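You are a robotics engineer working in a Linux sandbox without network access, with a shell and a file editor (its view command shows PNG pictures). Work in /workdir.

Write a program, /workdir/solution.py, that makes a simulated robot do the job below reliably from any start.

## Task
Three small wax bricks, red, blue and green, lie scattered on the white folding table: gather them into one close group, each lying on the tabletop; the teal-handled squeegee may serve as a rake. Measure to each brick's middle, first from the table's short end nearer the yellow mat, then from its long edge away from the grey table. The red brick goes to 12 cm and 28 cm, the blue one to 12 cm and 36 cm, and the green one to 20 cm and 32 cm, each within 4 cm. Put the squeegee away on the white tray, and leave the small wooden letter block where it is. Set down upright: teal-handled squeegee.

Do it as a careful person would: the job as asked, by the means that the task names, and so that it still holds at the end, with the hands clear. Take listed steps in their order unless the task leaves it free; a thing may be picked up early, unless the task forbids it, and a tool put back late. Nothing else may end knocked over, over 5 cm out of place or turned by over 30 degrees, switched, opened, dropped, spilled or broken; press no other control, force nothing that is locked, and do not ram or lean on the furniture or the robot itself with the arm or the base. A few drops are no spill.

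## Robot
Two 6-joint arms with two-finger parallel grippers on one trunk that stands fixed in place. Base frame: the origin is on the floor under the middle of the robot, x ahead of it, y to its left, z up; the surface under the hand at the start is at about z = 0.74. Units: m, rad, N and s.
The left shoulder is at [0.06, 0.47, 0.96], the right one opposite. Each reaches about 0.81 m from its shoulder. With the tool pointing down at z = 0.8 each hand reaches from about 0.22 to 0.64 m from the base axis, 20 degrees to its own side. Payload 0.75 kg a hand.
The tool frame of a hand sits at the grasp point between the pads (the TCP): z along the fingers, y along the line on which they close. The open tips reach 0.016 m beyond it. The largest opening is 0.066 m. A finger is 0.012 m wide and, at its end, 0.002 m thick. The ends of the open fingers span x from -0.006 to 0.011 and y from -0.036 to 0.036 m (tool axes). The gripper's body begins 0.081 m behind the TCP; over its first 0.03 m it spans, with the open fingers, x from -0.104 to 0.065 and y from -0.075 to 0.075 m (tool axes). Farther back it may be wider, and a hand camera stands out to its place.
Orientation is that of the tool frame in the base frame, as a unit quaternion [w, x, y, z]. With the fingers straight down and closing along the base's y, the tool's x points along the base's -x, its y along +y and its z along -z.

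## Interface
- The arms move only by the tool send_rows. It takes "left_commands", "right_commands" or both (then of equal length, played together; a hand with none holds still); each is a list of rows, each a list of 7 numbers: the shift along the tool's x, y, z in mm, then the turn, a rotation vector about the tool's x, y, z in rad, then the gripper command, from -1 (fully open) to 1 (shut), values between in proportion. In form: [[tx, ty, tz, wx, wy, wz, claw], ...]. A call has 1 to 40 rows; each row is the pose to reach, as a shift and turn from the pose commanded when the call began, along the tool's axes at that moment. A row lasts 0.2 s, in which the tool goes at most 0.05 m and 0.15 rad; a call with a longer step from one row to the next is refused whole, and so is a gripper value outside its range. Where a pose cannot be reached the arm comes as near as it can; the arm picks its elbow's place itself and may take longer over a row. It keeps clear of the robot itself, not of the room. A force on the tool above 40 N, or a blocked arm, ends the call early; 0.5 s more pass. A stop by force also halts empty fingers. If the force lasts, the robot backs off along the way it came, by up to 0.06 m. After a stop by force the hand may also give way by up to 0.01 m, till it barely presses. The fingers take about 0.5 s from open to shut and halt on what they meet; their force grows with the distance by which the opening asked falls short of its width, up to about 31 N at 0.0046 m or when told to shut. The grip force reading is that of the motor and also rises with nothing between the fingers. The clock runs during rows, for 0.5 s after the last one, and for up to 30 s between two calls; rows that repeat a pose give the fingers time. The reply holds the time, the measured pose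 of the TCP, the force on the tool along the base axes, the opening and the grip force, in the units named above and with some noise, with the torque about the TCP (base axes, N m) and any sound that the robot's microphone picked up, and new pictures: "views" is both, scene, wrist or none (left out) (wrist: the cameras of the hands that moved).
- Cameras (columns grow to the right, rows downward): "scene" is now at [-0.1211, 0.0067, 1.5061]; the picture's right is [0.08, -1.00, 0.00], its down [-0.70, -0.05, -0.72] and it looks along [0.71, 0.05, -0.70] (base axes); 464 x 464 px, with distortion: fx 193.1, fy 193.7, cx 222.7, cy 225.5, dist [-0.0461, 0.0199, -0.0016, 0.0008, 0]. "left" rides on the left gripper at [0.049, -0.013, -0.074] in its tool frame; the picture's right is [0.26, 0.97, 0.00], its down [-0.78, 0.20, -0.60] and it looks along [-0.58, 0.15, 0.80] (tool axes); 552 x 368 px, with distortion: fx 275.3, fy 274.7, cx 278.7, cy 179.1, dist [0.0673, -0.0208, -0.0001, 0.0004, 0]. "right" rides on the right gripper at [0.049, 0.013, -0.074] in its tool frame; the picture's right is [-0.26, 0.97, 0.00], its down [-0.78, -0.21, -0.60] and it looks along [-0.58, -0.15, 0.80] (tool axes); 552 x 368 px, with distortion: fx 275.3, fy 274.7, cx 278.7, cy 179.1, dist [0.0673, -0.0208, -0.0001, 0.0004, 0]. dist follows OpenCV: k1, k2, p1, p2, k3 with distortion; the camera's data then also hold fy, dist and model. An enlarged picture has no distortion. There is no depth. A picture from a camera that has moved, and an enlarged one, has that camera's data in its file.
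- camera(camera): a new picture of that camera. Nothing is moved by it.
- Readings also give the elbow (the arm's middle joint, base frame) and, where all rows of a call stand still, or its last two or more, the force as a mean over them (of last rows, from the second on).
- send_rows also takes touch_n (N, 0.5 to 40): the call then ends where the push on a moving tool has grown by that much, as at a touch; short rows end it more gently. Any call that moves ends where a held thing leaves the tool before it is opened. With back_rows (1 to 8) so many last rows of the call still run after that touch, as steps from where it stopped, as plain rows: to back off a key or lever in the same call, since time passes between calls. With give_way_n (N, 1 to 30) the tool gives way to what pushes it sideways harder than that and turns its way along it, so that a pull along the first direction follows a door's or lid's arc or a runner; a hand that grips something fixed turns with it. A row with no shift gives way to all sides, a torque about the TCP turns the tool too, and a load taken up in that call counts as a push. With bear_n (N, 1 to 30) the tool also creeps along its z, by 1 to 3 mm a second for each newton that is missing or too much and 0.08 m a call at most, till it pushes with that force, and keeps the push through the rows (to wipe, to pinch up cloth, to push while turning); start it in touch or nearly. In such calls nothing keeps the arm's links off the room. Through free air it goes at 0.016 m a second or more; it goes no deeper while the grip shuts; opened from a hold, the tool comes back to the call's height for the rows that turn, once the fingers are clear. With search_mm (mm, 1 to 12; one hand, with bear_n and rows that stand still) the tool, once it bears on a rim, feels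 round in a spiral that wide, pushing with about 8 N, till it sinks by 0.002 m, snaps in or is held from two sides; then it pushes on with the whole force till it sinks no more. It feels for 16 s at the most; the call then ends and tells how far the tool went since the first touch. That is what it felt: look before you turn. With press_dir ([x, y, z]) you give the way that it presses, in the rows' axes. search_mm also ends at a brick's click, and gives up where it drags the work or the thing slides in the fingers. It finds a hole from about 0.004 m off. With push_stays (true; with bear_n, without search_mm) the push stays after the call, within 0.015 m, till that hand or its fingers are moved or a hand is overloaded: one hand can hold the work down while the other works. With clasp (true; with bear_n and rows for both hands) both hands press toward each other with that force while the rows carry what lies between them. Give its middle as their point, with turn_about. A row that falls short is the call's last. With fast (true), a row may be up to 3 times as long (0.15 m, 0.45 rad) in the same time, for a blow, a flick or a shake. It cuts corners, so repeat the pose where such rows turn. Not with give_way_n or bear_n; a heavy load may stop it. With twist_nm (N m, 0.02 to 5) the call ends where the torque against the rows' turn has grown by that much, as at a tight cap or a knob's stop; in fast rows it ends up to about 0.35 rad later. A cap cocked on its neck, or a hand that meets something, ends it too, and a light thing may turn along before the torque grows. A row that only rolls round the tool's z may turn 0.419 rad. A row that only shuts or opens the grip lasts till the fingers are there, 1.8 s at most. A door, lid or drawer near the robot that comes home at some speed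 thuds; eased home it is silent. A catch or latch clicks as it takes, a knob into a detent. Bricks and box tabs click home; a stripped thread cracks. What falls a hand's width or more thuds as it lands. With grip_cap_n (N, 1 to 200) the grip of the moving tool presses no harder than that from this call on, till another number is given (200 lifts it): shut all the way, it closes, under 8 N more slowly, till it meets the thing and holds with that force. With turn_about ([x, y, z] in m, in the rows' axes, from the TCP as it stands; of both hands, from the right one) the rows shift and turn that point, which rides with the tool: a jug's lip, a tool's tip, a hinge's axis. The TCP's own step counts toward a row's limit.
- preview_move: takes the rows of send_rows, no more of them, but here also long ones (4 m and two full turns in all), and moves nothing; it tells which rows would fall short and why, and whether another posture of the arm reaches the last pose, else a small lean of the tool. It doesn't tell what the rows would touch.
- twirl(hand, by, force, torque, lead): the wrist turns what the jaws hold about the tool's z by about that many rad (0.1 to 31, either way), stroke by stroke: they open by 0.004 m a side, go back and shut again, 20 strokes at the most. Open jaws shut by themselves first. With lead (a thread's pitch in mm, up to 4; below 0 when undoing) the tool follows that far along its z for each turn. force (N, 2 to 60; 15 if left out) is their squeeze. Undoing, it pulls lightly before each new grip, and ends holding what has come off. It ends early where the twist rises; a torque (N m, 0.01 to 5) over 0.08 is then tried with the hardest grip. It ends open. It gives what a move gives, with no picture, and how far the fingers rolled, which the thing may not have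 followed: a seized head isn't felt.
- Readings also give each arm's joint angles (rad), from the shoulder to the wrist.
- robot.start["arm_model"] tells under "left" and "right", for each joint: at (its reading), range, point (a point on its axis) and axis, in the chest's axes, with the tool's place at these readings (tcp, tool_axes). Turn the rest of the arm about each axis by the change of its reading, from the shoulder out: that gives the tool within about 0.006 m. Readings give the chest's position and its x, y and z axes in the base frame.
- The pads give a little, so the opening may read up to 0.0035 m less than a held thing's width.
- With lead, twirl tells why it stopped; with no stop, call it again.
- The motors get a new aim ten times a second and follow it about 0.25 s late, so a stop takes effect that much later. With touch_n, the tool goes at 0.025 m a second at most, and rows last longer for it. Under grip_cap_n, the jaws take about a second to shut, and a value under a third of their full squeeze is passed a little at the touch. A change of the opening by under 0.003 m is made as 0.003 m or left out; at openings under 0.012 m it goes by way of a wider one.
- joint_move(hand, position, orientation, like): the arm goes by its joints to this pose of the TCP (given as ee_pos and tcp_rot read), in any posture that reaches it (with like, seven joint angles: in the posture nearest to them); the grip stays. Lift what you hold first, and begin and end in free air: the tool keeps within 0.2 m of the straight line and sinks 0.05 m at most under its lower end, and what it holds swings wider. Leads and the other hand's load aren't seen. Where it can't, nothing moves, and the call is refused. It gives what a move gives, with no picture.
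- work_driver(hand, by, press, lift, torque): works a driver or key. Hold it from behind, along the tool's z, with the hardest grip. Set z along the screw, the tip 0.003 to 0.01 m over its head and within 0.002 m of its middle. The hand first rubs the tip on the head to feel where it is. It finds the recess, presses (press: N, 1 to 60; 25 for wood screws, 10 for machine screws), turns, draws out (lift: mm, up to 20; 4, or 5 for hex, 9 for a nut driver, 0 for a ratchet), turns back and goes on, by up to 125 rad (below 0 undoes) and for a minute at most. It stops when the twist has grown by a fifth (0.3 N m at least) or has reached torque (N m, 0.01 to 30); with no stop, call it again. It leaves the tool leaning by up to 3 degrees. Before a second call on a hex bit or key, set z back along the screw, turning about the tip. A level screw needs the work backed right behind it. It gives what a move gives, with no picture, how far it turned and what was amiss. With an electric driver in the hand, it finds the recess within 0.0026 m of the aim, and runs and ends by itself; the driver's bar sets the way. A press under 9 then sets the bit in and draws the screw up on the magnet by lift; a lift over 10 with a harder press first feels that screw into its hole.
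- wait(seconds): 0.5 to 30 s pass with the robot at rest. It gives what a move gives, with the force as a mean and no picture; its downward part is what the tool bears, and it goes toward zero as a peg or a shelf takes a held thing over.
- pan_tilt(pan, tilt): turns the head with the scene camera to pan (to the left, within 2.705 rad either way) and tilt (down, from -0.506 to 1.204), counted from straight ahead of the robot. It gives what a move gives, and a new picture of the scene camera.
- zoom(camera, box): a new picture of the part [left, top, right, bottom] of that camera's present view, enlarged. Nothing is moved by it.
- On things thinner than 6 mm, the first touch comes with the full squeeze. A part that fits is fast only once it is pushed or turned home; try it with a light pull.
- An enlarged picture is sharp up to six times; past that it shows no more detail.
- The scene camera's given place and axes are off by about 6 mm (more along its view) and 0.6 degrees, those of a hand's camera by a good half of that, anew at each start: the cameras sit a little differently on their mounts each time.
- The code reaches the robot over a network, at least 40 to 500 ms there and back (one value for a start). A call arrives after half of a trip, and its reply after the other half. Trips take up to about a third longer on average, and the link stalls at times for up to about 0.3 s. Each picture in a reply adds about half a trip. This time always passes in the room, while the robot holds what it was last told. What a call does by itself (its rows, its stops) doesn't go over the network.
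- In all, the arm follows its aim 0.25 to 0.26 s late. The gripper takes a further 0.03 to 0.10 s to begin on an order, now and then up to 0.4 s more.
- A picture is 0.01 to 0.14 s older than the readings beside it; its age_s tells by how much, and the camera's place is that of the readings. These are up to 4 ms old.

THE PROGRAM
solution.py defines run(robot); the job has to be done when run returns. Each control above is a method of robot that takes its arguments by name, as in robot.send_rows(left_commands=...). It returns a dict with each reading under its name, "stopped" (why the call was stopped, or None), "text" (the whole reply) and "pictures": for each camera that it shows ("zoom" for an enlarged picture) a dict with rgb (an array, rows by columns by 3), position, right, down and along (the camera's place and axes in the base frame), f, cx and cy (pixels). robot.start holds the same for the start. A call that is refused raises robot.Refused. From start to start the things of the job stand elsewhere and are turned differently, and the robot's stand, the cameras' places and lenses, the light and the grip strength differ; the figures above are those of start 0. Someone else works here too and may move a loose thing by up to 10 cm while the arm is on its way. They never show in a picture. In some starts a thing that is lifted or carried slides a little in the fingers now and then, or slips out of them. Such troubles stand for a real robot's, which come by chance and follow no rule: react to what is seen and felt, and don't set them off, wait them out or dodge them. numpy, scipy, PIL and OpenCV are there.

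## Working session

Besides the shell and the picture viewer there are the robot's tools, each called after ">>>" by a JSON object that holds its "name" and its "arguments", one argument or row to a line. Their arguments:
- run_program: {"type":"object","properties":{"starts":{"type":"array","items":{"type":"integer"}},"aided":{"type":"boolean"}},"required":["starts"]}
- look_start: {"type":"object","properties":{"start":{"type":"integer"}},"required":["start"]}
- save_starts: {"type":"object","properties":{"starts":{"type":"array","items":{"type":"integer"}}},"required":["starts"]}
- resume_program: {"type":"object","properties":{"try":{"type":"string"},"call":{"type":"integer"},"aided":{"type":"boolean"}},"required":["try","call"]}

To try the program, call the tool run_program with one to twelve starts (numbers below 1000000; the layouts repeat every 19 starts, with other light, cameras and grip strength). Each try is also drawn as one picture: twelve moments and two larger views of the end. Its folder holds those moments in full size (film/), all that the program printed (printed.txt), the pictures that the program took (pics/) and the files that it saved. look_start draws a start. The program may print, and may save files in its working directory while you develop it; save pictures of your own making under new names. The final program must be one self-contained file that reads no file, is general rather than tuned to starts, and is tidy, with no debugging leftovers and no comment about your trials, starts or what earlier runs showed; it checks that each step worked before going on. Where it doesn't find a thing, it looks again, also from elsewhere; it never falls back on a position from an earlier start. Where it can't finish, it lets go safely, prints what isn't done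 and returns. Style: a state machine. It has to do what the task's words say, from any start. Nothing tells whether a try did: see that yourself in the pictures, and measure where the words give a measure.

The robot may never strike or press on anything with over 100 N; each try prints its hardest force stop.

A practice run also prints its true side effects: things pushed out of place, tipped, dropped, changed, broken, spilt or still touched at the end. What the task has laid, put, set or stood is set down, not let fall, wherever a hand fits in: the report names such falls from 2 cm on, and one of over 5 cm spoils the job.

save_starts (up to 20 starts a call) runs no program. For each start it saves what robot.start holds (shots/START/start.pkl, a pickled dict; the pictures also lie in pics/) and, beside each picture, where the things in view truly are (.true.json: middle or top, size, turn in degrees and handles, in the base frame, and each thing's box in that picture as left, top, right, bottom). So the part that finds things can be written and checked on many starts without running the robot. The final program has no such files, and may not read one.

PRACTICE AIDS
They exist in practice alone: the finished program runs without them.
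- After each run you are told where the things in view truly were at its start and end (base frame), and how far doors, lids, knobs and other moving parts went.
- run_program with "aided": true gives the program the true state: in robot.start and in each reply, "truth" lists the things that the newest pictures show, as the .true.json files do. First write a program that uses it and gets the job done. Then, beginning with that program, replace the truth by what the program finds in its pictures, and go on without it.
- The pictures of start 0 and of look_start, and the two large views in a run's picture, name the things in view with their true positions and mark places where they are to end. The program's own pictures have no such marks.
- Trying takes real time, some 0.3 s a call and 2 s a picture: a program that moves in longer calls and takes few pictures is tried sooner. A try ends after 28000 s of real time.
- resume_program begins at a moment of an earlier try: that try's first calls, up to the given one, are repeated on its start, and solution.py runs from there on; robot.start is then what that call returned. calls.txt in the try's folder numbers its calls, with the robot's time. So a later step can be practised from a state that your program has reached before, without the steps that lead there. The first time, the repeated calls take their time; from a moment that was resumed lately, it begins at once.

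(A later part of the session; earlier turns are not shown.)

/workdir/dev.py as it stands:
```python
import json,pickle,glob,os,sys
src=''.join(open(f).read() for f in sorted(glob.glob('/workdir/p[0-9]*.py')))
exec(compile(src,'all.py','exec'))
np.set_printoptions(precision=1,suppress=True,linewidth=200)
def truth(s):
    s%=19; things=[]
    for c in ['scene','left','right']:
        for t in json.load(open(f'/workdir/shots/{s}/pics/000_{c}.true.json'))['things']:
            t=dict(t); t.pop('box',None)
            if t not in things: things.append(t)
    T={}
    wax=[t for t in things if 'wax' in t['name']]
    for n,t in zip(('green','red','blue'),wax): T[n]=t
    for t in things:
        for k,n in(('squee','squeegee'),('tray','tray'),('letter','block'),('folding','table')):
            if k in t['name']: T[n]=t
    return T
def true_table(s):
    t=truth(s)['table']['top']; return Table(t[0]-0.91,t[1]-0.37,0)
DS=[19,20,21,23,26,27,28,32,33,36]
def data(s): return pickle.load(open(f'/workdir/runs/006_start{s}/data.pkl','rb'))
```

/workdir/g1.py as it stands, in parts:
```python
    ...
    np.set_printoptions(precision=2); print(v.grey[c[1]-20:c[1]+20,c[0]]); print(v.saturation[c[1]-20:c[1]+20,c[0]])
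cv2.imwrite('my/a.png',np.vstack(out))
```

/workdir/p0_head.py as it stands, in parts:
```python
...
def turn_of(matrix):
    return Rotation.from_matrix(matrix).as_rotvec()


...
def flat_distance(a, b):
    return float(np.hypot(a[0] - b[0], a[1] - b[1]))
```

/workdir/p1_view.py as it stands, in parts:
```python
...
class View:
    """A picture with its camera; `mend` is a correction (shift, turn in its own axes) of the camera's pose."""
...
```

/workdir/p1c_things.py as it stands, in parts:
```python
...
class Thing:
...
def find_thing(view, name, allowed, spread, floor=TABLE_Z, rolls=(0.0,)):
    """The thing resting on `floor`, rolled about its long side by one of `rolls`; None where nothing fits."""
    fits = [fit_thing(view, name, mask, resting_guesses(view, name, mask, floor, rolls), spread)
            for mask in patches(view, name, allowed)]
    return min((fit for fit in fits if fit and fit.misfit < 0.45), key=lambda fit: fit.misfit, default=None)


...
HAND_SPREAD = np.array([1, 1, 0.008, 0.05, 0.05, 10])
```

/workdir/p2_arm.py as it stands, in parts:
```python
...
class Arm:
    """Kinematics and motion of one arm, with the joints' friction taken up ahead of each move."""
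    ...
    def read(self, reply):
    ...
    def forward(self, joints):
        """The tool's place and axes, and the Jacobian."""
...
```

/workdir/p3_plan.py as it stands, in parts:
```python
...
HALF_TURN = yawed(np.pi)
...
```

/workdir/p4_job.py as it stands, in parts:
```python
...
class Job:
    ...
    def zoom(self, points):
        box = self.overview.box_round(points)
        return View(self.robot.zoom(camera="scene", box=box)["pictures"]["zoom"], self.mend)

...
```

```bash
cd /workdir && cat > lg.sh <<'EOF'
#!/bin/bash
# lg.sh dir : short log
grep -v "move " $1/log.txt | grep -v -E "^\[.*(choose|survey|let_go|grip|reach|carry|set_down|draw)$" | grep -v -E "^      (tray|red|blue|green|squeegee|block)" | cut -c1-${2:-175}
EOF
chmod +x lg.sh; sed -n 10,45p runs/009_start39/log.txt | cut -c1-170; echo; ./lg.sh runs/009_start47
```

```text
      green [0.585 0.076 0.749] hd 146 tilt 0.0 mis 0.16
      squeegee [ 0.509 -0.161  0.775] hd 10 tilt 0.0 mis 0.09
      block [ 0.716 -0.136  0.752] hd 92 tilt 0.0 mis 0.11
[10s #7] choose
   PLAN carry right lean 15 cost 1.5 final True red [ 0.596 -0.248  0.749] hd 106 tilt 0.0 mis 0.00 -> red [ 0.24  -0.044  0.749] hd 165 tilt 0.0 mis 0.00
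[10s #7] reach
      #9 move right [ 0.564 -0.286  0.96 ] ok True err [ 2.4 -2.5  0.8] str 0.573 F [-26.4, -10.6, -7.4] op 0.0661
      #10 move right [ 0.592 -0.276  0.858] ok True err [ 0.   1.2 -0.3] str 0.573 F [-27.1, -6.9, 1.1] op 0.0661
    #12 sight red [ 0.603 -0.246  0.73 ] hd 107 tilt 4.2 mis 0.02 off [  6.691   2.157 -18.749] up [-0.91   4.089]
      #13 move right [ 0.605 -0.252  0.782] ok True err [ 1.  -0.6  0.2] str 0.586 F [-29.1, -9.4, 3.5] op 0.0661
    #14 sight red [ 0.601 -0.24   0.734] hd 107 tilt 4.8 mis 0.01 off [-2.081  5.931  3.35 ] up [-2.207  4.284]
      #15 move right [ 0.6   -0.239  0.746] ok True err [ 2.5 -3.2  7. ] str 0.582 F [21.5, 3.6, 15.5] op 0.0661
      #16 move right [ 0.6   -0.239  0.746] ok True err [ 2.5 -3.1  7. ] str 0.582 F [-23.2, -13.9, 20.6] op 0.0661
      #17 move right [ 0.6   -0.239  0.746] ok True err [ 2.7 -3.   6.9] str 0.582 F [14.6, -2.0, 27.9] op 0.0661
   #18 STOPPED stopped in row 1 (right hand): the force on the tool passed its limit at 44 N (the readings are from after the stop); the commanded pose is now the measure
      #18 move right [ 0.6   -0.239  0.746] ok False err [ 2.1 -3.2  7.6] str 0.582 F [-12.3, -4.2, 1.6] op 0.0661
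[30s #18] survey
      #19 move right [ 0.595 -0.259  0.832] ok True err [-0.6 -0.2 -1.8] str 0.573 F [28.6, 10.3, -4.1] op 0.0661
      #20 move right [ 0.559 -0.273  0.96 ] ok True err [ 2.1 -0.   2.6] str 0.573 F [-4.7, -2.0, -8.3] op 0.0661
      #22 move right [ 0.34 -0.47  1.02] ok True err [-4.3  0.5 -0.2] str 0.382 F [12.8, 0.9, 1.1] op 0.0661
      tray [0.43  0.251 0.749] hd 165 tilt 0.0 mis -0.61
      red [ 0.596 -0.248  0.749] hd 106 tilt 0.0 mis 0.13
      blue [0.584 0.253 0.749] hd 40 tilt 0.0 mis 0.15
      green [0.585 0.076 0.749] hd 147 tilt 0.0 mis 0.16
      squeegee [ 0.509 -0.161  0.775] hd 10 tilt 0.0 mis 0.09
      block [ 0.716 -0.136  0.752] hd 90 tilt 0.0 mis 0.18
[40s #23] choose
   PLAN carry right lean 15 cost 1.5 final True red [ 0.596 -0.248  0.749] hd 106 tilt 0.0 mis 0.00 -> red [ 0.24  -0.044  0.749] hd 165 tilt 0.0 mis 0.00
[40s #23] reach
      #25 move right [ 0.564 -0.286  0.96 ] ok True err [ 1.2 -3.7  0.7] str 0.573 F [-27.7, -10.5, -7.5] op 0.0661
      #26 move right [ 0.592 -0.276  0.858] ok True err [1.3 2.5 1.1] str 0.573 F [-15.9, -4.0, 2.1] op 0.0661
    #28 sight red [ 0.603 -0.246  0.731] hd 107 tilt 4.8 mis 0.02 off [  6.78    1.798 -18.089] up [-1.163  4.662]
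      #29 move right [ 0.605 -0.252  0.782] ok True err [ 0.4 -1.1 -1.3] str 0.586 F [-29.9, -10.2, 3.3] op 0.0661
    #30 sight red [ 0.601 -0.24   0.734] hd 107 tilt 4.7 mis 0.02 off [-2.163  6.232  2.799] up [-2.083  4.254]
      #31 move right [ 0.6   -0.239  0.746] ok True err [ 2.4 -1.6  6.8] str 0.583 F [10.6, 0.3, 18.6] op 0.0642
      #32 move right [ 0.6   -0.239  0.746] ok True err [ 2.7 -1.2  7.1] str 0.583 F [22.6, 3.1, 14.7] op 0.0661

[0s #0] find_table
   PLAN carry right lean 0 cost 0.2 final True red [ 0.469 -0.325  0.749] hd -69 tilt 0.0 mis 0.00 -> red [ 0.476 -0.137  0.749] hd -90 tilt 0.0 mis 0.00
    #10 sight red [ 0.462 -0.325  0.747] hd -73 tilt 2.7 mis 0.02 off [-6.668 -0.134 -2.092] up [ 1.915 -1.928]
    #12 sight red [ 0.463 -0.331  0.747] hd -74 tilt 5.4 mis 0.01 off [ 1.52  -5.86   0.265] up [ 2.372 -4.849]
    opening 0.0432
   PLAN draw left lean 40 blue [0.668 0.111 0.749] hd 26 tilt 0.0 mis 0.11 [-0.141 -0.141  0.   ]
    #36 sight blue [0.666 0.112 0.742] hd 28 tilt 2.3 mis 0.02 off [-1.329  1.083 -7.451] up [ 2.158 -0.686]
   PLAN draw left lean 40 blue [0.668 0.111 0.749] hd 26 tilt 0.0 mis 0.12 [-0.141 -0.141  0.   ]
    #53 sight blue [0.666 0.113 0.742] hd 27 tilt 2.4 mis 0.02 off [-1.413  1.214 -7.069] up [ 2.342 -0.221]
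   PLAN carry right lean 25 cost 3.9 final True blue [ 0.53  -0.034  0.749] hd 25 tilt 0.0 mis 0.00 -> blue [ 0.476 -0.047  0.749] hd 90 tilt 0.0 mis 0.00
    #72 sight blue [ 0.524 -0.037  0.748] hd 23 tilt 3.0 mis 0.02 off [-5.762 -3.43  -1.258] up [ 2.641 -1.379]
    #74 sight blue [ 0.527 -0.039  0.748] hd 23 tilt 3.1 mis 0.02 off [ 2.919 -2.189  0.791] up [ 2.412 -1.987]
    opening 0.0432
   PLAN draw right lean 40 green [ 0.646 -0.078  0.749] hd 5 tilt 0.0 mis 0.15 [-0.127  0.127  0.   ]
    #97 sight green [ 0.646 -0.084  0.749] hd 1 tilt 2.4 mis 0.02 off [ 0.562 -6.12   0.142] up [ 0.666 -2.29 ]
   PLAN draw left lean 27 green [0.549 0.017 0.749] hd 9 tilt 0.0 mis 0.15 [0.  0.2 0. ]
    #120 sight green [0.547 0.019 0.74 ] hd 11 tilt 1.9 mis 0.02 off [-1.897  1.814 -8.717] up [ 1.787 -0.518]
   PLAN carry left lean 15 cost 7.0 final False green [0.551 0.217 0.749] hd 11 tilt 0.0 mis 0.00 -> green [ 0.41  -0.     0.749] hd -20 tilt 0.0 mis 0.00
    #138 sight green [0.545 0.221 0.743] hd 12 tilt 2.4 mis 0.02 off [-5.907  4.383 -6.069] up [2.39  0.134]
    #142 sight green [0.548 0.221 0.744] hd 12 tilt 2.3 mis 0.02 off [2.412 0.266 0.912] up [ 2.172 -0.607]
    opening 0.0429
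   PLAN carry right lean 25 cost 3.1 final True green [ 0.412 -0.006  0.749] hd -21 tilt 0.0 mis 0.00 -> green [ 0.556 -0.097  0.749] hd 0 tilt 0.0 mis 0.00
    #169 sight green [ 0.402 -0.014  0.741] hd -24 tilt 3.5 mis 0.02 off [-9.885 -7.891 -7.971] up [ 3.163 -1.601]
    #171 sight green [ 0.406 -0.017  0.742] hd -24 tilt 3.6 mis 0.05 off [ 3.979 -2.673  1.478] up [ 2.964 -1.982]
    opening 0.0429
   #175 STOPPED stopped in row 4 (right hand): the held thing left the tool; the commanded pose is now the measured one
   PLAN carry right lean 25 cost 2.9 final True green [ 0.414 -0.003  0.749] hd -16 tilt 0.0 mis 0.00 -> green [ 0.556 -0.097  0.749] hd 0 tilt 0.0 mis 0.00
    #188 sight green [ 0.405 -0.012  0.74 ] hd -19 tilt 3.1 mis 0.08 off [-9.243 -8.692 -8.411] up [ 2.996 -0.72 ]
    #190 sight green [ 0.409 -0.014  0.743] hd -19 tilt 3.6 mis 0.07 off [ 4.629 -1.993  2.599] up [ 3.268 -1.454]
    opening 0.0429
   PLAN carry right lean 24 cost 7.9 final False squeegee [ 0.455 -0.212  0.775] hd -7 tilt 0.1 mis 0.00 -> squeegee [0.46  0.025 0.775] hd 20 tilt 0.0 mis 0.00
    #214 sight squeegee [ 0.446 -0.217  0.768] hd -10 tilt 2.8 mis 0.03 off [-8.423 -5.163 -6.745] up [ 1.929 -2.01 ]
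    #216 sight squeegee [ 0.447 -0.219  0.771] hd -10 tilt 2.7 mis 0.02 off [ 1.184 -2.366  3.32 ] up [ 1.689 -2.045]
    opening 0.0317
    #225 MOVED red [ 0.482 -0.129  0.749] hd 94 tilt 0.0 mis 0.21 -> red [ 0.407 -0.149  0.749] hd 96 tilt 0.0 mis 0.11
   PLAN carry right lean 15 cost 0.3 final True red [ 0.407 -0.149  0.749] hd 95 tilt 0.0 mis 0.00 -> red [ 0.476 -0.137  0.749] hd 90 tilt 0.0 mis 0.00
    #244 sight red [ 0.4   -0.144  0.754] hd 91 tilt 1.4 mis 0.02 off [-7.347  5.476  4.766] up [ 0.458 -1.292]
    #246 sight red [ 0.401 -0.148  0.751] hd 91 tilt 2.2 mis 0.01 off [ 1.409 -4.304 -2.679] up [ 0.702 -2.105]
    opening 0.0432
   PLAN carry left lean 24 cost 2.3 final True squeegee [0.466 0.031 0.775] hd 23 tilt 0.0 mis 0.00 -> squeegee [0.402 0.165 0.787] hd -36 tilt 0.0 mis 0.00
    #272 sight squeegee [0.464 0.043 0.768] hd 24 tilt 1.6 mis 0.03 off [-2.224 12.06  -7.197] up [1.552 0.448]
    #274 sight squeegee [0.465 0.042 0.769] hd 24 tilt 2.0 mis 0.02 off [ 1.154 -1.075  1.435] up [1.988 0.485]
    opening 0.0317
    #280 MOVED tray [0.402 0.165 0.749] hd 111 tilt 0.0 mis -0.69 -> tray [0.4   0.196 0.749] hd 102 tilt 0.0 mis -0.41
   PLAN carry left lean 0 cost 0.0 final True squeegee [0.411 0.162 0.787] hd -37 tilt 0.0 mis 0.00 -> squeegee [0.399 0.197 0.787] hd -48 tilt 0.0 mis 0.00
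    #293 sight squeegee [0.4   0.162 0.788] hd -37 tilt 1.4 mis 0.03 off [-11.258   0.665   1.569] up [ 1.256 -0.534]
    #296 sight squeegee [0.402 0.162 0.788] hd -37 tilt 2.6 mis 0.02 off [ 2.479 -0.353 -0.372] up [ 2.245 -1.234]
    opening 0.0317
[423s #318] finish
Not done: the squeegee is not in its place.
```

```bash
cd /workdir && ./lg.sh runs/009_start42 | head -30; grep -A8 "survey" runs/009_start42/log.txt | grep "blue" | cut -c1-100; tail -12 runs/009_start38/log.txt| cut -c1-150; tail -9 runs/009_start47/log.txt| cut -c1-150
```

```text
[0s #0] find_table
   PLAN carry right lean 15 cost 0.3 final True red [ 0.54  -0.147  0.749] hd 77 tilt 0.0 mis 0.00 -> red [0.407 0.017 0.749] hd 75 tilt 0.0 mis 0.00
    #9 sight red [ 0.526 -0.159  0.745] hd 77 tilt 0.7 mis 0.02 off [-13.844 -12.098  -3.785] up [0.696 0.237]
    #11 sight red [ 0.528 -0.159  0.744] hd 77 tilt 0.6 mis 0.02 off [ 1.841  0.109 -0.912] up [ 0.496 -0.337]
    opening 0.0429
   PLAN draw left lean 34 blue [0.69  0.169 0.749] hd 21 tilt 0.0 mis 0.12 [-0.1  0.   0. ]
    #39 sight blue [0.686 0.16  0.747] hd 23 tilt 1.8 mis 0.02 off [-3.38  -8.932 -2.326] up [-0.346  1.735]
   PLAN draw right lean 34 green [ 0.605 -0.052  0.749] hd 164 tilt 0.0 mis 0.20 [-0.031 -0.116  0.   ]
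    #62 sight green [ 0.594 -0.065  0.739] hd 164 tilt 1.3 mis 0.02 off [-11.578 -12.459  -9.661] up [1.269 0.099]
   PLAN carry right lean 25 cost 5.6 final False green [ 0.576 -0.168  0.749] hd -16 tilt 0.0 mis 0.00 -> green [ 0.335 -0.025  0.749] hd -20 tilt 0.0 mis 0.00
    #79 sight green [ 0.562 -0.178  0.739] hd -17 tilt 2.6 mis 0.02 off [-13.793 -10.381  -9.917] up [ 2.524 -0.655]
    #81 sight green [ 0.563 -0.177  0.741] hd -17 tilt 1.9 mis 0.02 off [0.95  1.258 1.892] up [1.921 0.14 ]
    opening 0.0429
   PLAN carry left lean 15 cost 3.6 final True green [ 0.345 -0.011  0.749] hd -19 tilt 0.0 mis 0.00 -> green [0.487 0.057 0.749] hd -15 tilt 0.0 mis 0.00
    #110 sight green [ 0.335 -0.02   0.744] hd -18 tilt 1.9 mis 0.02 off [-10.155  -9.666  -4.611] up [1.751 0.661]
    #113 sight green [ 0.336 -0.019  0.744] hd -18 tilt 1.5 mis 0.08 off [1.445 1.478 0.204] up [1.401 0.492]
    opening 0.0429
   PLAN carry right lean 0 cost 2.7 final False squeegee [ 0.402 -0.213  0.775] hd 84 tilt 0.0 mis 0.00 -> squeegee [ 0.385 -0.05   0.775] hd 140 tilt 0.0 mis 0.00
    #140 sight squeegee [ 0.388 -0.226  0.774] hd 84 tilt 1.0 mis 0.03 off [-13.804 -12.665  -1.251] up [0.591 0.744]
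    #142 sight squeegee [ 0.39  -0.224  0.771] hd 84 tilt 1.1 mis 0.02 off [ 1.352  1.618 -2.121] up [0.727 0.812]
    opening 0.0314
   PLAN carry left lean 24 cost 1.2 final True squeegee [ 0.389 -0.038  0.775] hd -40 tilt 0.0 mis 0.00 -> squeegee [0.425 0.303 0.787] hd -87 tilt 0.0 mis 0.00
    #167 sight squeegee [ 0.383 -0.048  0.772] hd -39 tilt 1.2 mis 0.02 off [ -6.436 -10.304  -2.989] up [1.19  0.246]
    #170 sight squeegee [ 0.384 -0.049  0.771] hd -39 tilt 1.4 mis 0.02 off [ 1.471 -0.253 -0.55 ] up [1.338 0.256]
    opening 0.0314
[255s #191] finish
Not done: the blue is not in its place.
      blue [0.69  0.169 0.749] hd 21 tilt 0.0 mis 0.11
      blue [0.69  0.169 0.749] hd 21 tilt 0.0 mis 0.12
      blue [0.697 0.097 0.749] hd 20 tilt 0.0 mis 0.12
      blue [0.697 0.097 0.749] hd 20 tilt 0.0 mis 0.11
      blue [0.697 0.097 0.749] hd 21 tilt 0.0 mis 0.13
      blue [0.697 0.097 0.749] hd 21 tilt 0.0 mis 0.14
      blue [0.697 0.097 0.749] hd 20 tilt 0.0 mis 0.14
      blue [0.697 0.097 0.749] hd 21 tilt 0.0 mis 0.14
[301s #178] survey
      #179 move left [0.389 0.238 0.893] ok True err [0.1 0.3 0.1] str 0.423 F [-0.7, 0.2, -9.5] op 0.0486
      #180 move left [0.389 0.238 0.96 ] ok True err [ 1.6 -1.1  0.5] str 0.450 F [-1.1, -0.8, -9.3] op 0.0486
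      #181 move left [0.34 0.47 1.02] ok True err [-2.8 -0.6 -1.7] str 0.382 F [11.3, 0.1, -2.4] op 0.0486
      red [ 0.299 -0.143  0.749] hd 87 tilt 0.0 mis 0.10
      blue [ 0.3   -0.057  0.749] hd 87 tilt 0.0 mis 0.06
      green [ 0.378 -0.108  0.749] hd -3 tilt 0.0 mis 0.14
      squeegee [0.399 0.253 0.775] hd 83 tilt 0.0 mis 0.05
      block [ 0.675 -0.231  0.752] hd 90 tilt 0.0 mis 0.08
[309s #182] choose
[309s #182] finish
Not done: the squeegee is not in its place.
      #317 move left [0.34 0.47 1.02] ok True err [-2.7 -2.6  4.4] str 0.382 F [11.7, -0.7, 2.2] op 0.0477
      red [ 0.484 -0.136  0.749] hd 93 tilt 0.0 mis 0.16
      blue [ 0.484 -0.048  0.749] hd 95 tilt 0.0 mis 0.08
      green [ 0.561 -0.083  0.749] hd 3 tilt 0.0 mis 0.14
      squeegee [0.418 0.199 0.775] hd 131 tilt 0.0 mis 0.05
      block [ 0.738 -0.274  0.752] hd 91 tilt 0.0 mis 0.07
[423s #318] choose
[423s #318] finish
Not done: the squeegee is not in its place.
```

```bash
cd /workdir && grep -n -E "#(27[4-9]|28[0-9]) " runs/009_start47/log.txt | cut -c1-160; sed -n '/#33 /,/#48 /p' runs/009_start47/log.txt | cut -c1-150 | head -30; sed -n '/#171 /,/#178 /p' runs/009_start47/log.txt | cut -c1-150
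cat > pk.py <<'EOF'
import sys,pickle,cv2,numpy as np,glob
# pk.py dir cols scale n n n ... : montage of saved pictures
d,cols,sc=sys.argv[1],int(sys.argv[2]),float(sys.argv[3]); L=[]
for n in sys.argv[4:]:
    dd=d
    if ':' in n: dd,n=n.split(':'); dd=glob.glob(f'runs/*_start{dd}')[-1] if dd.isdigit() else dd
    r=pickle.load(open(f'{dd}/pic{int(n):03d}.pkl','rb'))
    for k,p in r['pictures'].items():
        c=np.zeros((464,552,3),np.uint8); i=p['rgb'][...,::-1]; c[:i.shape[0],:i.shape[1]]=i
        c=cv2.resize(c,None,fx=sc,fy=sc,interpolation=cv2.INTER_AREA); cv2.putText(c,f"{dd.split('start')[-1]}:{n} {r['state'][0] if r.get('state') else ''}",(3,14),0,0.5,(255,0,255),1); L.append(c)
while len(L)%cols: L.append(np.zeros_like(L[0]))
cv2.imwrite('my/a.png',np.vstack([np.hstack(L[i:i+cols]) for i in range(0,len(L),cols)]))
EOF
ls runs/009_start47/*.pkl | sed 's/.*pic//;s/.pkl//' | tr '\n' ' '; python3 pk.py runs/009_start47 3 1 225 226 274 280 281 318
```

```text
370:    #274 sight squeegee [0.465 0.042 0.769] hd 24 tilt 2.0 mis 0.02 off [ 1.154 -1.075  1.435] up [1.988 0.485]
371:      #275 move left [0.465 0.041 0.785] ok True err [ 1.  -2.2 -1.2] str 0.571 F [-14.4, 19.0, 3.5] op 0.0659
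375:      #277 move left [0.466 0.04  0.829] ok True err [-0.6  0.2  0.1] str 0.573 F [-4.7, 6.7, -8.8] op 0.0314
376:      #278 move left [0.433 0.103 0.848] ok True err [-1.8  2.3 -2.7] str 0.479 F [11.6, -14.7, -5.3] op 0.0314
377:      #279 move left [0.401 0.166 0.848] ok True err [ 1.2 -1.5  0.5] str 0.383 F [10.2, -11.9, -5.3] op 0.0314
379:    #280 MOVED tray [0.402 0.165 0.749] hd 111 tilt 0.0 mis -0.69 -> tray [0.4   0.196 0.749] hd 102 tilt 0.0 mis -0.41
380:      #282 move left [0.401 0.166 0.813] ok True err [ 6.1 -4.6 17.6] str 0.378 F [-0.6, -0.3, 21.3] op 0.0317
381:      #283 move left [0.401 0.166 0.81 ] ok True err [ 6.6 -5.  19.2] str 0.378 F [-3.5, 1.1, 22.2] op 0.032
383:      #285 move left [0.399 0.168 0.819] ok True err [0.1 0.3 2.5] str 0.376 F [9.0, -9.1, -8.0] op 0.0477
385:      #286 move left [0.373 0.188 0.894] ok True err [ 0.3 -0.3  0.7] str 0.361 F [10.0, -9.1, -4.7] op 0.0477
386:      #287 move left [0.374 0.187 0.96 ] ok True err [-0.3 -1.8 -1.8] str 0.467 F [-12.0, 9.4, -4.4] op 0.0477
387:      #288 move left [0.34 0.47 1.02] ok True err [ 0.1 -1.3  2.9] str 0.382 F [5.8, -0.3, -3.5] op 0.0477
      #33 move left [0.523 0.197 0.96 ] ok True err [ 4.1  0.1 -1.3] str 0.573 F [-20.9, 13.5, -6.0] op 0.0659
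      #34 move left [0.627 0.135 0.831] ok True err [-2.1  0.6 -1.3] str 0.531 F [2.5, -0.9, 4.6] op 0.0659
    #36 sight blue [0.666 0.112 0.742] hd 28 tilt 2.3 mis 0.02 off [-1.329  1.083 -7.451] up [ 2.158 -0.686]
      #38 move left [0.665 0.113 0.782] ok True err [ 1.4 -0.4  3.7] str 0.574 F [-23.8, 12.7, 3.3] op 0.0
      #39 move left [0.665 0.113 0.782] ok True err [-0.4  1.4 -3.8] str 0.574 F [-6.5, 3.2, 4.5] op 0.0
      #40 move left [0.665 0.113 0.782] ok True err [-1.   0.7 -4.3] str 0.574 F [10.1, -5.9, -8.3] op 0.0
      #41 move left [0.665 0.113 0.782] ok True err [ 0.2 -1.2  1.9] str 0.574 F [-2.6, 0.8, -8.0] op 0.0
      #42 move left [0.665 0.113 0.779] ok True err [ 2.1 -2.   7.5] str 0.574 F [0.7, -0.2, 4.1] op 0.0
      #43 move left [0.665 0.113 0.776] ok True err [ 3.  -2.5 10.9] str 0.574 F [0.4, -0.9, 5.4] op 0.0
      #44 move left [ 0.523 -0.028  0.778] ok True err [ 3.5 -1.1  7.3] str 0.559 F [-13.5, 19.6, 5.2] op 0.0
      #45 move left [ 0.527 -0.029  0.805] ok True err [ 2.5 -1.4  3.4] str 0.561 F [-2.1, 1.8, -7.6] op 0.0
[65s #45] survey
      #46 move left [ 0.484 -0.005  0.869] ok True err [ 0.3  0.4 -0.3] str 0.517 F [12.4, -16.1, -5.4] op 0.0
      #47 move left [0.418 0.07  0.96 ] ok True err [-1.9 -0.8  3.1] str 0.573 F [-18.0, 18.7, -6.3] op 0.0
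      #48 move left [0.34 0.47 1.02] ok True err [-1.8  0.9 -0.2] str 0.382 F [11.8, -0.9, 2.0] op 0.0
    #171 sight green [ 0.406 -0.017  0.742] hd -24 tilt 3.6 mis 0.05 off [ 3.979 -2.673  1.478] up [ 2.964 -1.982]
      #172 move right [ 0.406 -0.017  0.756] ok True err [-2.8  0.1 -1.3] str 0.556 F [-0.2, 1.5, 6.5] op 0.0656
      #173 move right [ 0.406 -0.017  0.756] ok True err [1.3 2.  1.6] str 0.556 F [-11.5, -19.5, 3.6] op 0.0659
[240s #173] grip
    opening 0.0429
[242s #174] carry
   #175 STOPPED stopped in row 4 (right hand): the held thing left the tool; the commanded pose is now the measured one
      #175 move right [ 0.407 -0.015  0.827] ok False err [0.7 2.6 1.3] str 0.561 F [3.1, 5.9, 1.1] op 0.0
      #176 move right [ 0.407 -0.015  0.827] ok True err [-0.5 -0.5 -1.2] str 0.561 F [10.9, 20.2, -4.5] op 0.0
[245s #176] let_go
      #178 move right [ 0.404 -0.016  0.834] ok True err [-0.1 -0.7 -0.6] str 0.559 F [10.2, 17.1, -6.1] op 0.0605
004 005 006 009 010 012 018 019 032 035 036 049 052 053 068 071 072 074 082 083 093 096 097 116 119 120 134 137 138 142 148 149 164 168 169 171 183 187 188 190 196 197 210 213 214 216 225 226 240 243 244 246 253 254 267 271 272 274 280 281 289 292 293 296 302 303 318 runs/009_start47/start 
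```

View /workdir/my/a.png

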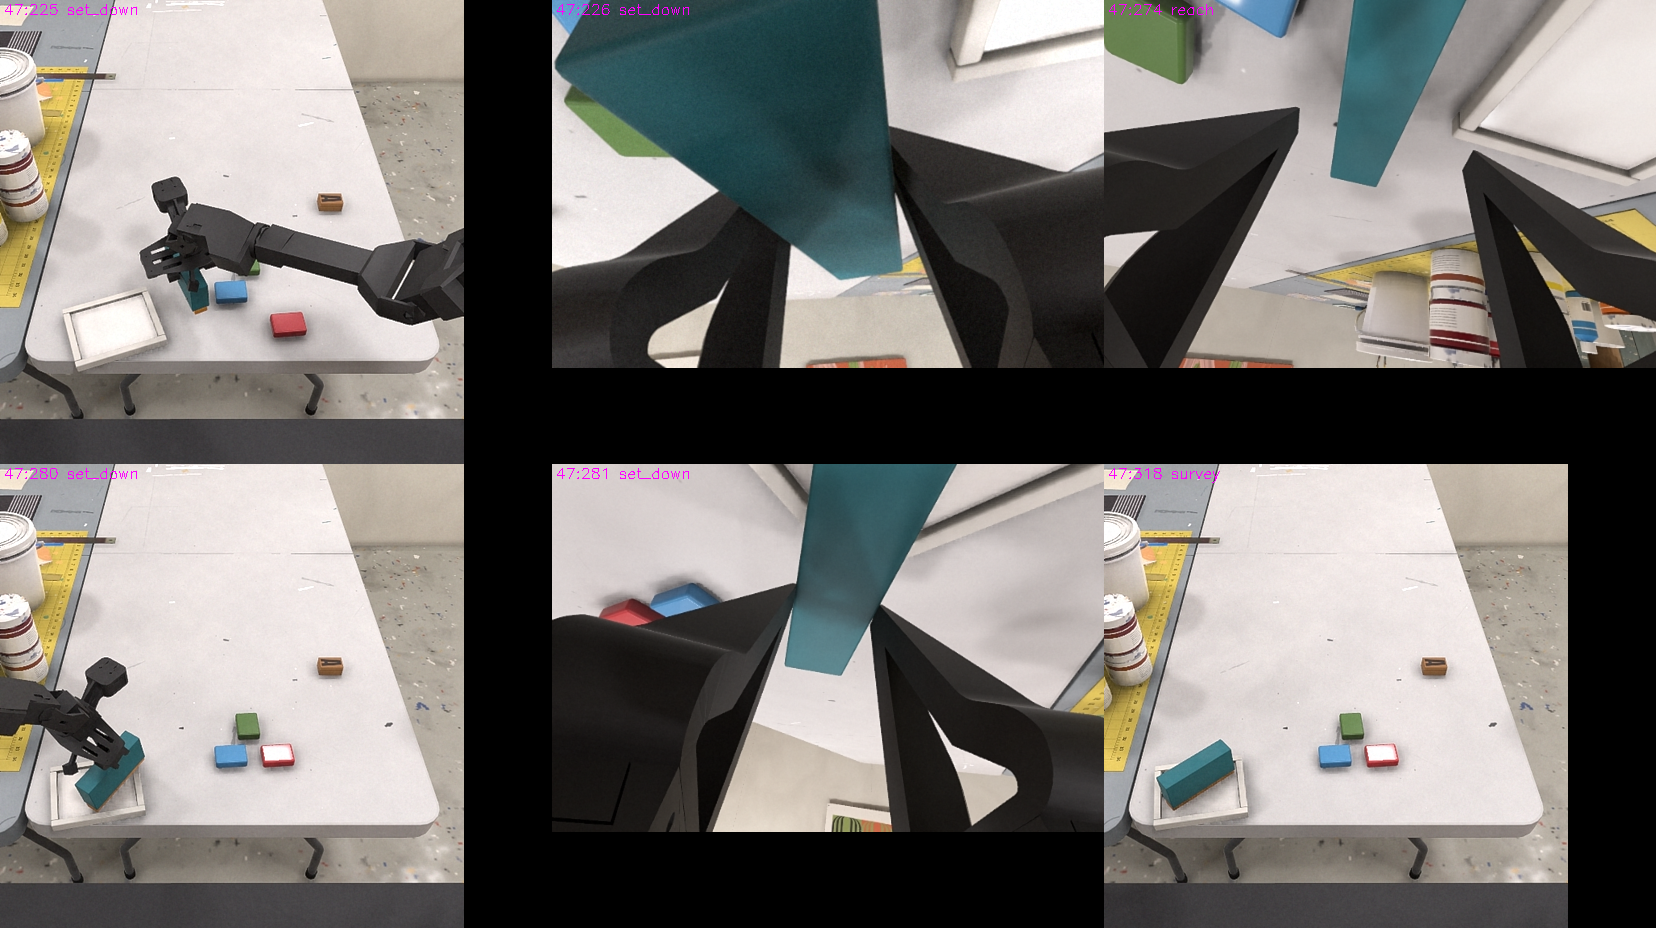

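```bash
cd /workdir && sed -n '/#216 /,/#237 /p' runs/009_start47/log.txt | cut -c1-150; python3 - <<'EOF'
import pickle
for n in (216,225,226,240,274,280,281,289):
    r=pickle.load(open(f'runs/009_start47/pic{n:03d}.pkl','rb'))
    print(n,[(t['name'][:12],t['centre'],t['yaw'],t['tilt']) for t in r['truth'] if any(k in t['name'] for k in('squee','tray','wax'))], r['right_ee_pos'] if n<250 else r['left_ee_pos'])
EOF
```

```text
    #216 sight squeegee [ 0.447 -0.219  0.771] hd -10 tilt 2.7 mis 0.02 off [ 1.184 -2.366  3.32 ] up [ 1.689 -2.045]
      #217 move right [ 0.447 -0.22   0.788] ok True err [0.8 3.1 1.5] str 0.405 F [-8.3, -5.8, 5.3] op 0.0659
      #218 move right [ 0.447 -0.22   0.788] ok True err [-1.1 -0.1 -3.1] str 0.405 F [1.3, 1.2, 2.9] op 0.0659
      #219 move right [ 0.447 -0.22   0.788] ok True err [2.5 0.5 2.7] str 0.405 F [-0.5, -0.7, -9.2] op 0.0659
      #220 move right [ 0.447 -0.22   0.788] ok True err [-0.2 -1.   0.4] str 0.405 F [4.6, 2.8, 0.3] op 0.0659
[305s #220] grip
    opening 0.0317
[307s #221] carry
      #222 move right [ 0.446 -0.22   0.834] ok True err [-1.2 -1.4 -5.3] str 0.408 F [-1.2, -0.3, -10.1] op 0.0317
      #223 move right [ 0.453 -0.098  0.836] ok True err [ 1.3 -2.8  2.8] str 0.484 F [-10.7, -12.8, -0.9] op 0.0317
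      #224 move right [0.459 0.025 0.836] ok True err [ 0.4  1.5 -2.6] str 0.571 F [-14.2, -21.6, -1.4] op 0.0317
[312s #224] set_down
    #225 MOVED red [ 0.482 -0.129  0.749] hd 94 tilt 0.0 mis 0.21 -> red [ 0.407 -0.149  0.749] hd 96 tilt 0.0 mis 0.11
      #227 move right [0.459 0.025 0.801] ok True err [-1.5 -1.7 -1. ] str 0.568 F [1.1, 4.1, 3.1] op 0.0317
      #228 move right [0.459 0.025 0.798] ok True err [-1.7 -2.1 -2.1] str 0.568 F [-0.1, 2.4, 3.7] op 0.0317
      #229 move right [0.459 0.025 0.795] ok True err [-2.1 -2.8 -4.5] str 0.568 F [-3.2, -5.2, 3.5] op 0.0317
      #230 move right [0.459 0.025 0.792] ok True err [-1.  -2.1 -2.2] str 0.568 F [-3.5, -4.3, 3.7] op 0.0317
      #231 move right [0.459 0.025 0.789] ok True err [-0.6 -1.7  0.1] str 0.568 F [-2.9, -4.0, 5.1] op 0.0317
      #232 move right [0.459 0.025 0.786] ok True err [ 0.  -2.   2.1] str 0.568 F [-5.3, -5.6, 7.2] op 0.0317
      #233 move right [0.459 0.025 0.783] ok True err [ 0.7 -1.4  5.1] str 0.567 F [1.0, 2.6, 8.5] op 0.0317
      #234 move right [0.459 0.025 0.78 ] ok True err [ 0.9 -1.2  8. ] str 0.567 F [-2.2, -2.5, 10.3] op 0.0317
[320s #234] let_go
      #236 move right [0.456 0.021 0.789] ok True err [-0.4 -1.7 -1.4] str 0.563 F [16.4, 21.9, -6.1] op 0.0477
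[322s #236] survey
      #237 move right [0.425 0.009 0.86 ] ok True err [-0.1  0.1  1.9] str 0.542 F [11.6, 18.4, -4.3] op 0.0477
216 [('encaustic wa', [0.553, -0.087, 0.749], 93.0, 0), ('encaustic wa', [0.476, -0.133, 0.749], -176.0, 0), ('encaustic wa', [0.476, -0.051, 0.749], 4.0, 0), ('teal-handled', [0.447, -0.214, 0.775], 174.0, 0), ('gesso tray', [0.396, 0.161, 0.749], 20.0, 0)] [0.4201, -0.2135, 0.8444]
225 [('encaustic wa', [0.553, -0.087, 0.749], 93.0, 0), ('encaustic wa', [0.4, -0.152, 0.749], -175.0, 0), ('encaustic wa', [0.476, -0.051, 0.749], 4.0, 0), ('teal-handled', [0.459, 0.031, 0.821], -157.0, 4), ('gesso tray', [0.396, 0.161, 0.749], 20.0, 0)] [0.4595, 0.0262, 0.8337]
226 [('encaustic wa', [0.553, -0.087, 0.749], 93.0, 0), ('encaustic wa', [0.4, -0.152, 0.749], -175.0, 0), ('encaustic wa', [0.476, -0.051, 0.749], 4.0, 0), ('teal-handled', [0.459, 0.031, 0.821], -157.0, 4), ('gesso tray', [0.396, 0.161, 0.749], 20.0, 0)] [0.4595, 0.0262, 0.8337]
240 [('encaustic wa', [0.553, -0.087, 0.749], 93.0, 0), ('encaustic wa', [0.4, -0.152, 0.749], -175.0, 0), ('encaustic wa', [0.476, -0.051, 0.749], 4.0, 0), ('teal-handled', [0.459, 0.027, 0.775], -157.0, 0), ('gesso tray', [0.396, 0.161, 0.749], 20.0, 0)] [0.3369, -0.4702, 1.019]
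274 [('encaustic wa', [0.553, -0.087, 0.749], 93.0, 0), ('encaustic wa', [0.478, -0.139, 0.749], -175.0, 0), ('encaustic wa', [0.476, -0.051, 0.749], 4.0, 0), ('teal-handled', [0.459, 0.027, 0.775], -157.0, 0), ('gesso tray', [0.396, 0.161, 0.749], 20.0, 0)] [0.441, 0.0336, 0.8458]
280 [('encaustic wa', [0.553, -0.087, 0.749], 93.0, 0), ('encaustic wa', [0.478, -0.139, 0.749], -175.0, 0), ('encaustic wa', [0.476, -0.051, 0.749], 4.0, 0), ('teal-handled', [0.399, 0.156, 0.801], 144.0, 7), ('gesso tray', [0.396, 0.191, 0.749], 12.0, 0)] [0.402, 0.164, 0.8488]
281 [('encaustic wa', [0.553, -0.087, 0.749], 93.0, 0), ('encaustic wa', [0.478, -0.139, 0.749], -175.0, 0), ('encaustic wa', [0.476, -0.051, 0.749], 4.0, 0), ('teal-handled', [0.399, 0.157, 0.801], 144.0, 7), ('gesso tray', [0.396, 0.191, 0.749], 12.0, 0)] [0.402, 0.164, 0.8488]
289 [('encaustic wa', [0.553, -0.087, 0.749], 93.0, 0), ('encaustic wa', [0.478, -0.139, 0.749], -175.0, 0), ('encaustic wa', [0.476, -0.051, 0.749], 4.0, 0), ('teal-handled', [0.399, 0.155, 0.793], 142.0, 0), ('gesso tray', [0.395, 0.191, 0.749], 10.0, 0)] [0.3401, 0.4689, 1.0229]
```

```bash
cd /workdir && cat > cal.py <<'EOF'
exec(open('dev.py').read())
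class R: pass
def events(d):
    r=R(); r.start=pickle.load(open(d+'/start.pkl','rb')); arms={s:Arm(r,s) for s in('left','right')}
    fs=sorted(glob.glob(d+'/pic*.pkl')); P=[pickle.load(open(f,'rb')) for f in fs]; ev=[]
    for i,p in enumerate(P):
        cam=list(p['pictures'])[0]; st=p['state']
        if cam not in arms: continue
        arm=arms[cam]; arm.read(dict(p,stopped=None)); name=st[1][1]; known=Thing(name,*st[2][name])
        if st[0] in('reach','draw'):
            v=View(p['pictures'][cam]); s=find_thing(v,name,lambda q:flat_distance(q,known.pos)<0.12,HAND_SPREAD,known.pos[2]-known.size[2]/2)
            if s is None or flat_distance(s.pos,known.pos)>0.04: continue
            if s.rot[:,0]@known.rot[:,0]<0: s.rot=s.rot@HALF_TURN
            ev.append(('sight',cam,name,arm.joints.copy(),s.pos,s.rot,known.pos,known.rot))
        elif st[0]=='set_down':
            nxt=[q for q in P[i:] if q['state'][0] in('reach','draw')]
            if not nxt or name not in nxt[0]['state'][2]: continue
            ev.append(('put',cam,name,arm.joints.copy(),st[5][0],st[5][1],*nxt[0]['state'][2][name]))
    return arms,ev
if __name__=='__main__':
    D={d:events(d) for d in sorted(glob.glob('runs/009_start*'))}
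    for a,_ in D.values():
        for x in a.values(): x.robot=None
    pickle.dump(D,open('my/cal.pkl','wb'))
EOF
python3 cal.py && cat > cal2.py <<'EOF'
exec(open('dev.py').read())
D=pickle.load(open('my/cal.pkl','rb'))
def rows(arm,q,p):
    pos,rot,J=arm.forward(q)
    Jp=J[:3]+np.cross(J[3:].T,p-pos).T
    return np.vstack([np.c_[Jp,np.eye(3)],np.c_[J[3:],np.zeros((3,3))]])
def test(prior,noise,verbose=False):
  E=[]
  for d,(arms,ev) in D.items():
    S={'left':[],'right':[]}
    for k,side,name,q,p,r,kp,kr in ev:
        A=rows(arms[side],q,p); e=np.r_[kp-p,turn_of(kr@r.T)]
        if abs(e[5])>1.5: e[3:]=turn_of(kr@HALF_TURN@r.T)
        if k=='sight': S[side].append((A,e)); last=e
        else:
            M=np.vstack([a/noise[:,None] for a,_ in S[side]]+[np.diag(1/prior)]); b=np.r_[np.concatenate([x/noise for _,x in S[side]]),np.zeros(9)]
            x=np.linalg.lstsq(M,b,rcond=None)[0]; pr=A@x
            if np.abs(e[:2]).max()<0.04: E.append(np.r_[e[:2],(e-last)[:2],(e-pr)[:2]]*1000)
            if verbose: print(d[-2:],side[0],name[:3],'raw',e[:2]*1000,'last',(e-last)[:2]*1000,'model',(e-pr)[:2]*1000,'yaw',np.degrees([e[5],(e-pr)[5]]))
  E=np.array(E); return [np.sqrt((E[:,i:i+2]**2).sum(1).mean()).round(1) for i in(0,2,4)]
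noise=np.array([.003,.003,.005,.02,.02,.025])
print(test(np.array([.01,.01,.01,.03,.03,.03,.007,.007,.005]),noise,True))
for a in(.005,.01,.02,.04):
  for w in(.01,.03,.06):
    print(a,w,test(np.array([a,a,a,w,w,w,.007,.007,.005]),noise))
EOF
python3 cal2.py
```

```text
38 r red raw [ 1.6 -3.8] last [4.6 3.3] model [3.6 2.9] yaw [-2.4 -0.1]
38 l blu raw [2.8 3. ] last [-1.9 -5.9] model [-2.9 -4.4] yaw [-3.3 -1.8]
38 r gre raw [14.8 -3.1] last [13.6  2.3] model [15.5  0.5] yaw [-1.7 -0.7]
38 r gre raw [ 1.2 -7.8] last [-1.6 -5.9] model [ 1.8 -3.3] yaw [-1.8  0.2]
38 r squ raw [ 1.  -7.9] last [ 4.5 -4.2] model [ 1.2 -2.2] yaw [-2.3 -0.4]
39 r red raw [-8.5 -6.6] last [-4.   2.2] model [-0.3  4.4] yaw [-2.   0.3]
39 l blu raw [ -0.5 -10.3] last [ 6.6 -5.5] model [ 8.7 -6.1] yaw [2.9 1.6]
39 l gre raw [-9. -3.] last [-1.8 -2.1] model [ 2.7 -2.4] yaw [2.5 1.2]
39 r squ raw [ -2.4 -11.4] last [ 9.  -2.7] model [5.6 0.8] yaw [0.1 1.4]
40 r red raw [-4.6  1.2] last [-0.4  7.8] model [0.7 7. ] yaw [3.3 2.1]
40 r blu raw [ 2.2 -2.1] last [11.1  1. ] model [7.7 2.5] yaw [3.4 1.9]
40 r gre raw [ 1.6 -1.6] last [7.7 7.1] model [8.2 3.8] yaw [3.1 1. ]
40 r squ raw [-11.2  -1.7] last [-8.2  1.1] model [-1.2  4.2] yaw [4.  1.3]
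42 r red raw [ 9.8 19.7] last [-2.2  7.7] model [0.1 7.1] yaw [-1.2 -1. ]
42 r gre raw [10.  14.3] last [-2.8  5.2] model [-0.3  0.3] yaw [1.2 0.8]
42 l gre raw [10.2  5.9] last [ 1.5 -2.3] model [ 3.  -3.9] yaw [-0.4  0.4]
42 r squ raw [ 4.2 11.9] last [-8.3  0.8] model [-7.2 -0.2] yaw [0.1 0. ]
43 r red raw [  7.1 -11.1] last [ 9.  -2.8] model [10.6  1.1] yaw [-1.3 -0.4]
43 r blu raw [ 6.2 -7.8] last [ 2.8 10.6] model [5.5 7.4] yaw [-1.6  0. ]
43 r gre raw [ 3.3 -5. ] last [7.  5.4] model [5.7 5.9] yaw [1.2 1.5]
43 r squ raw [ -1.8 -15.9] last [ 2.8 -0.2] model [-0.5 -0.6] yaw [-0.8 -0.2]
47 r red raw [5.7 8.3] last [0.6 2.3] model [-3.7  4.5] yaw [4.  1.5]
47 r blu raw [ 7.7 -0.4] last [ 4.8 -6. ] model [ 4.9 -4.5] yaw [4.2 1.6]
47 l gre raw [ 1.8 -6.1] last [-1.7 -1.5] model [ 1.5 -1.6] yaw [-0.9  0.5]
47 r gre raw [ 5.7 13.8] last [1.  3.1] model [0.8 7.7] yaw [ 2.5 -0.2]
47 r squ raw [6.5 5.8] last [-0.7 -1.8] model [ 1.6 -0.7] yaw [2.6 0.2]
47 r red raw [8.  0.7] last [2.1 1.9] model [ 5.  -1.9] yaw [ 2.6 -0.4]
47 l squ raw [ 9.5 -3.2] last [8.4 7.8] model [8.5 2.5] yaw [-1.2  0.3]
[np.float64(10.9), np.float64(7.5), np.float64(6.9)]
0.005 0.01 [np.float64(10.9), np.float64(7.5), np.float64(7.2)]
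0.005 0.03 [np.float64(10.9), np.float64(7.5), np.float64(7.3)]
0.005 0.06 [np.float64(10.9), np.float64(7.5), np.float64(7.4)]
0.01 0.01 [np.float64(10.9), np.float64(7.5), np.float64(7.0)]
0.01 0.03 [np.float64(10.9), np.float64(7.5), np.float64(6.9)]
0.01 0.06 [np.float64(10.9), np.float64(7.5), np.float64(7.0)]
0.02 0.01 [np.float64(10.9), np.float64(7.5), np.float64(6.9)]
0.02 0.03 [np.float64(10.9), np.float64(7.5), np.float64(6.8)]
0.02 0.06 [np.float64(10.9), np.float64(7.5), np.float64(6.8)]
0.04 0.01 [np.float64(10.9), np.float64(7.5), np.float64(7.0)]
0.04 0.03 [np.float64(10.9), np.float64(7.5), np.float64(6.8)]
0.04 0.06 [np.float64(10.9), np.float64(7.5), np.float64(6.8)]
```

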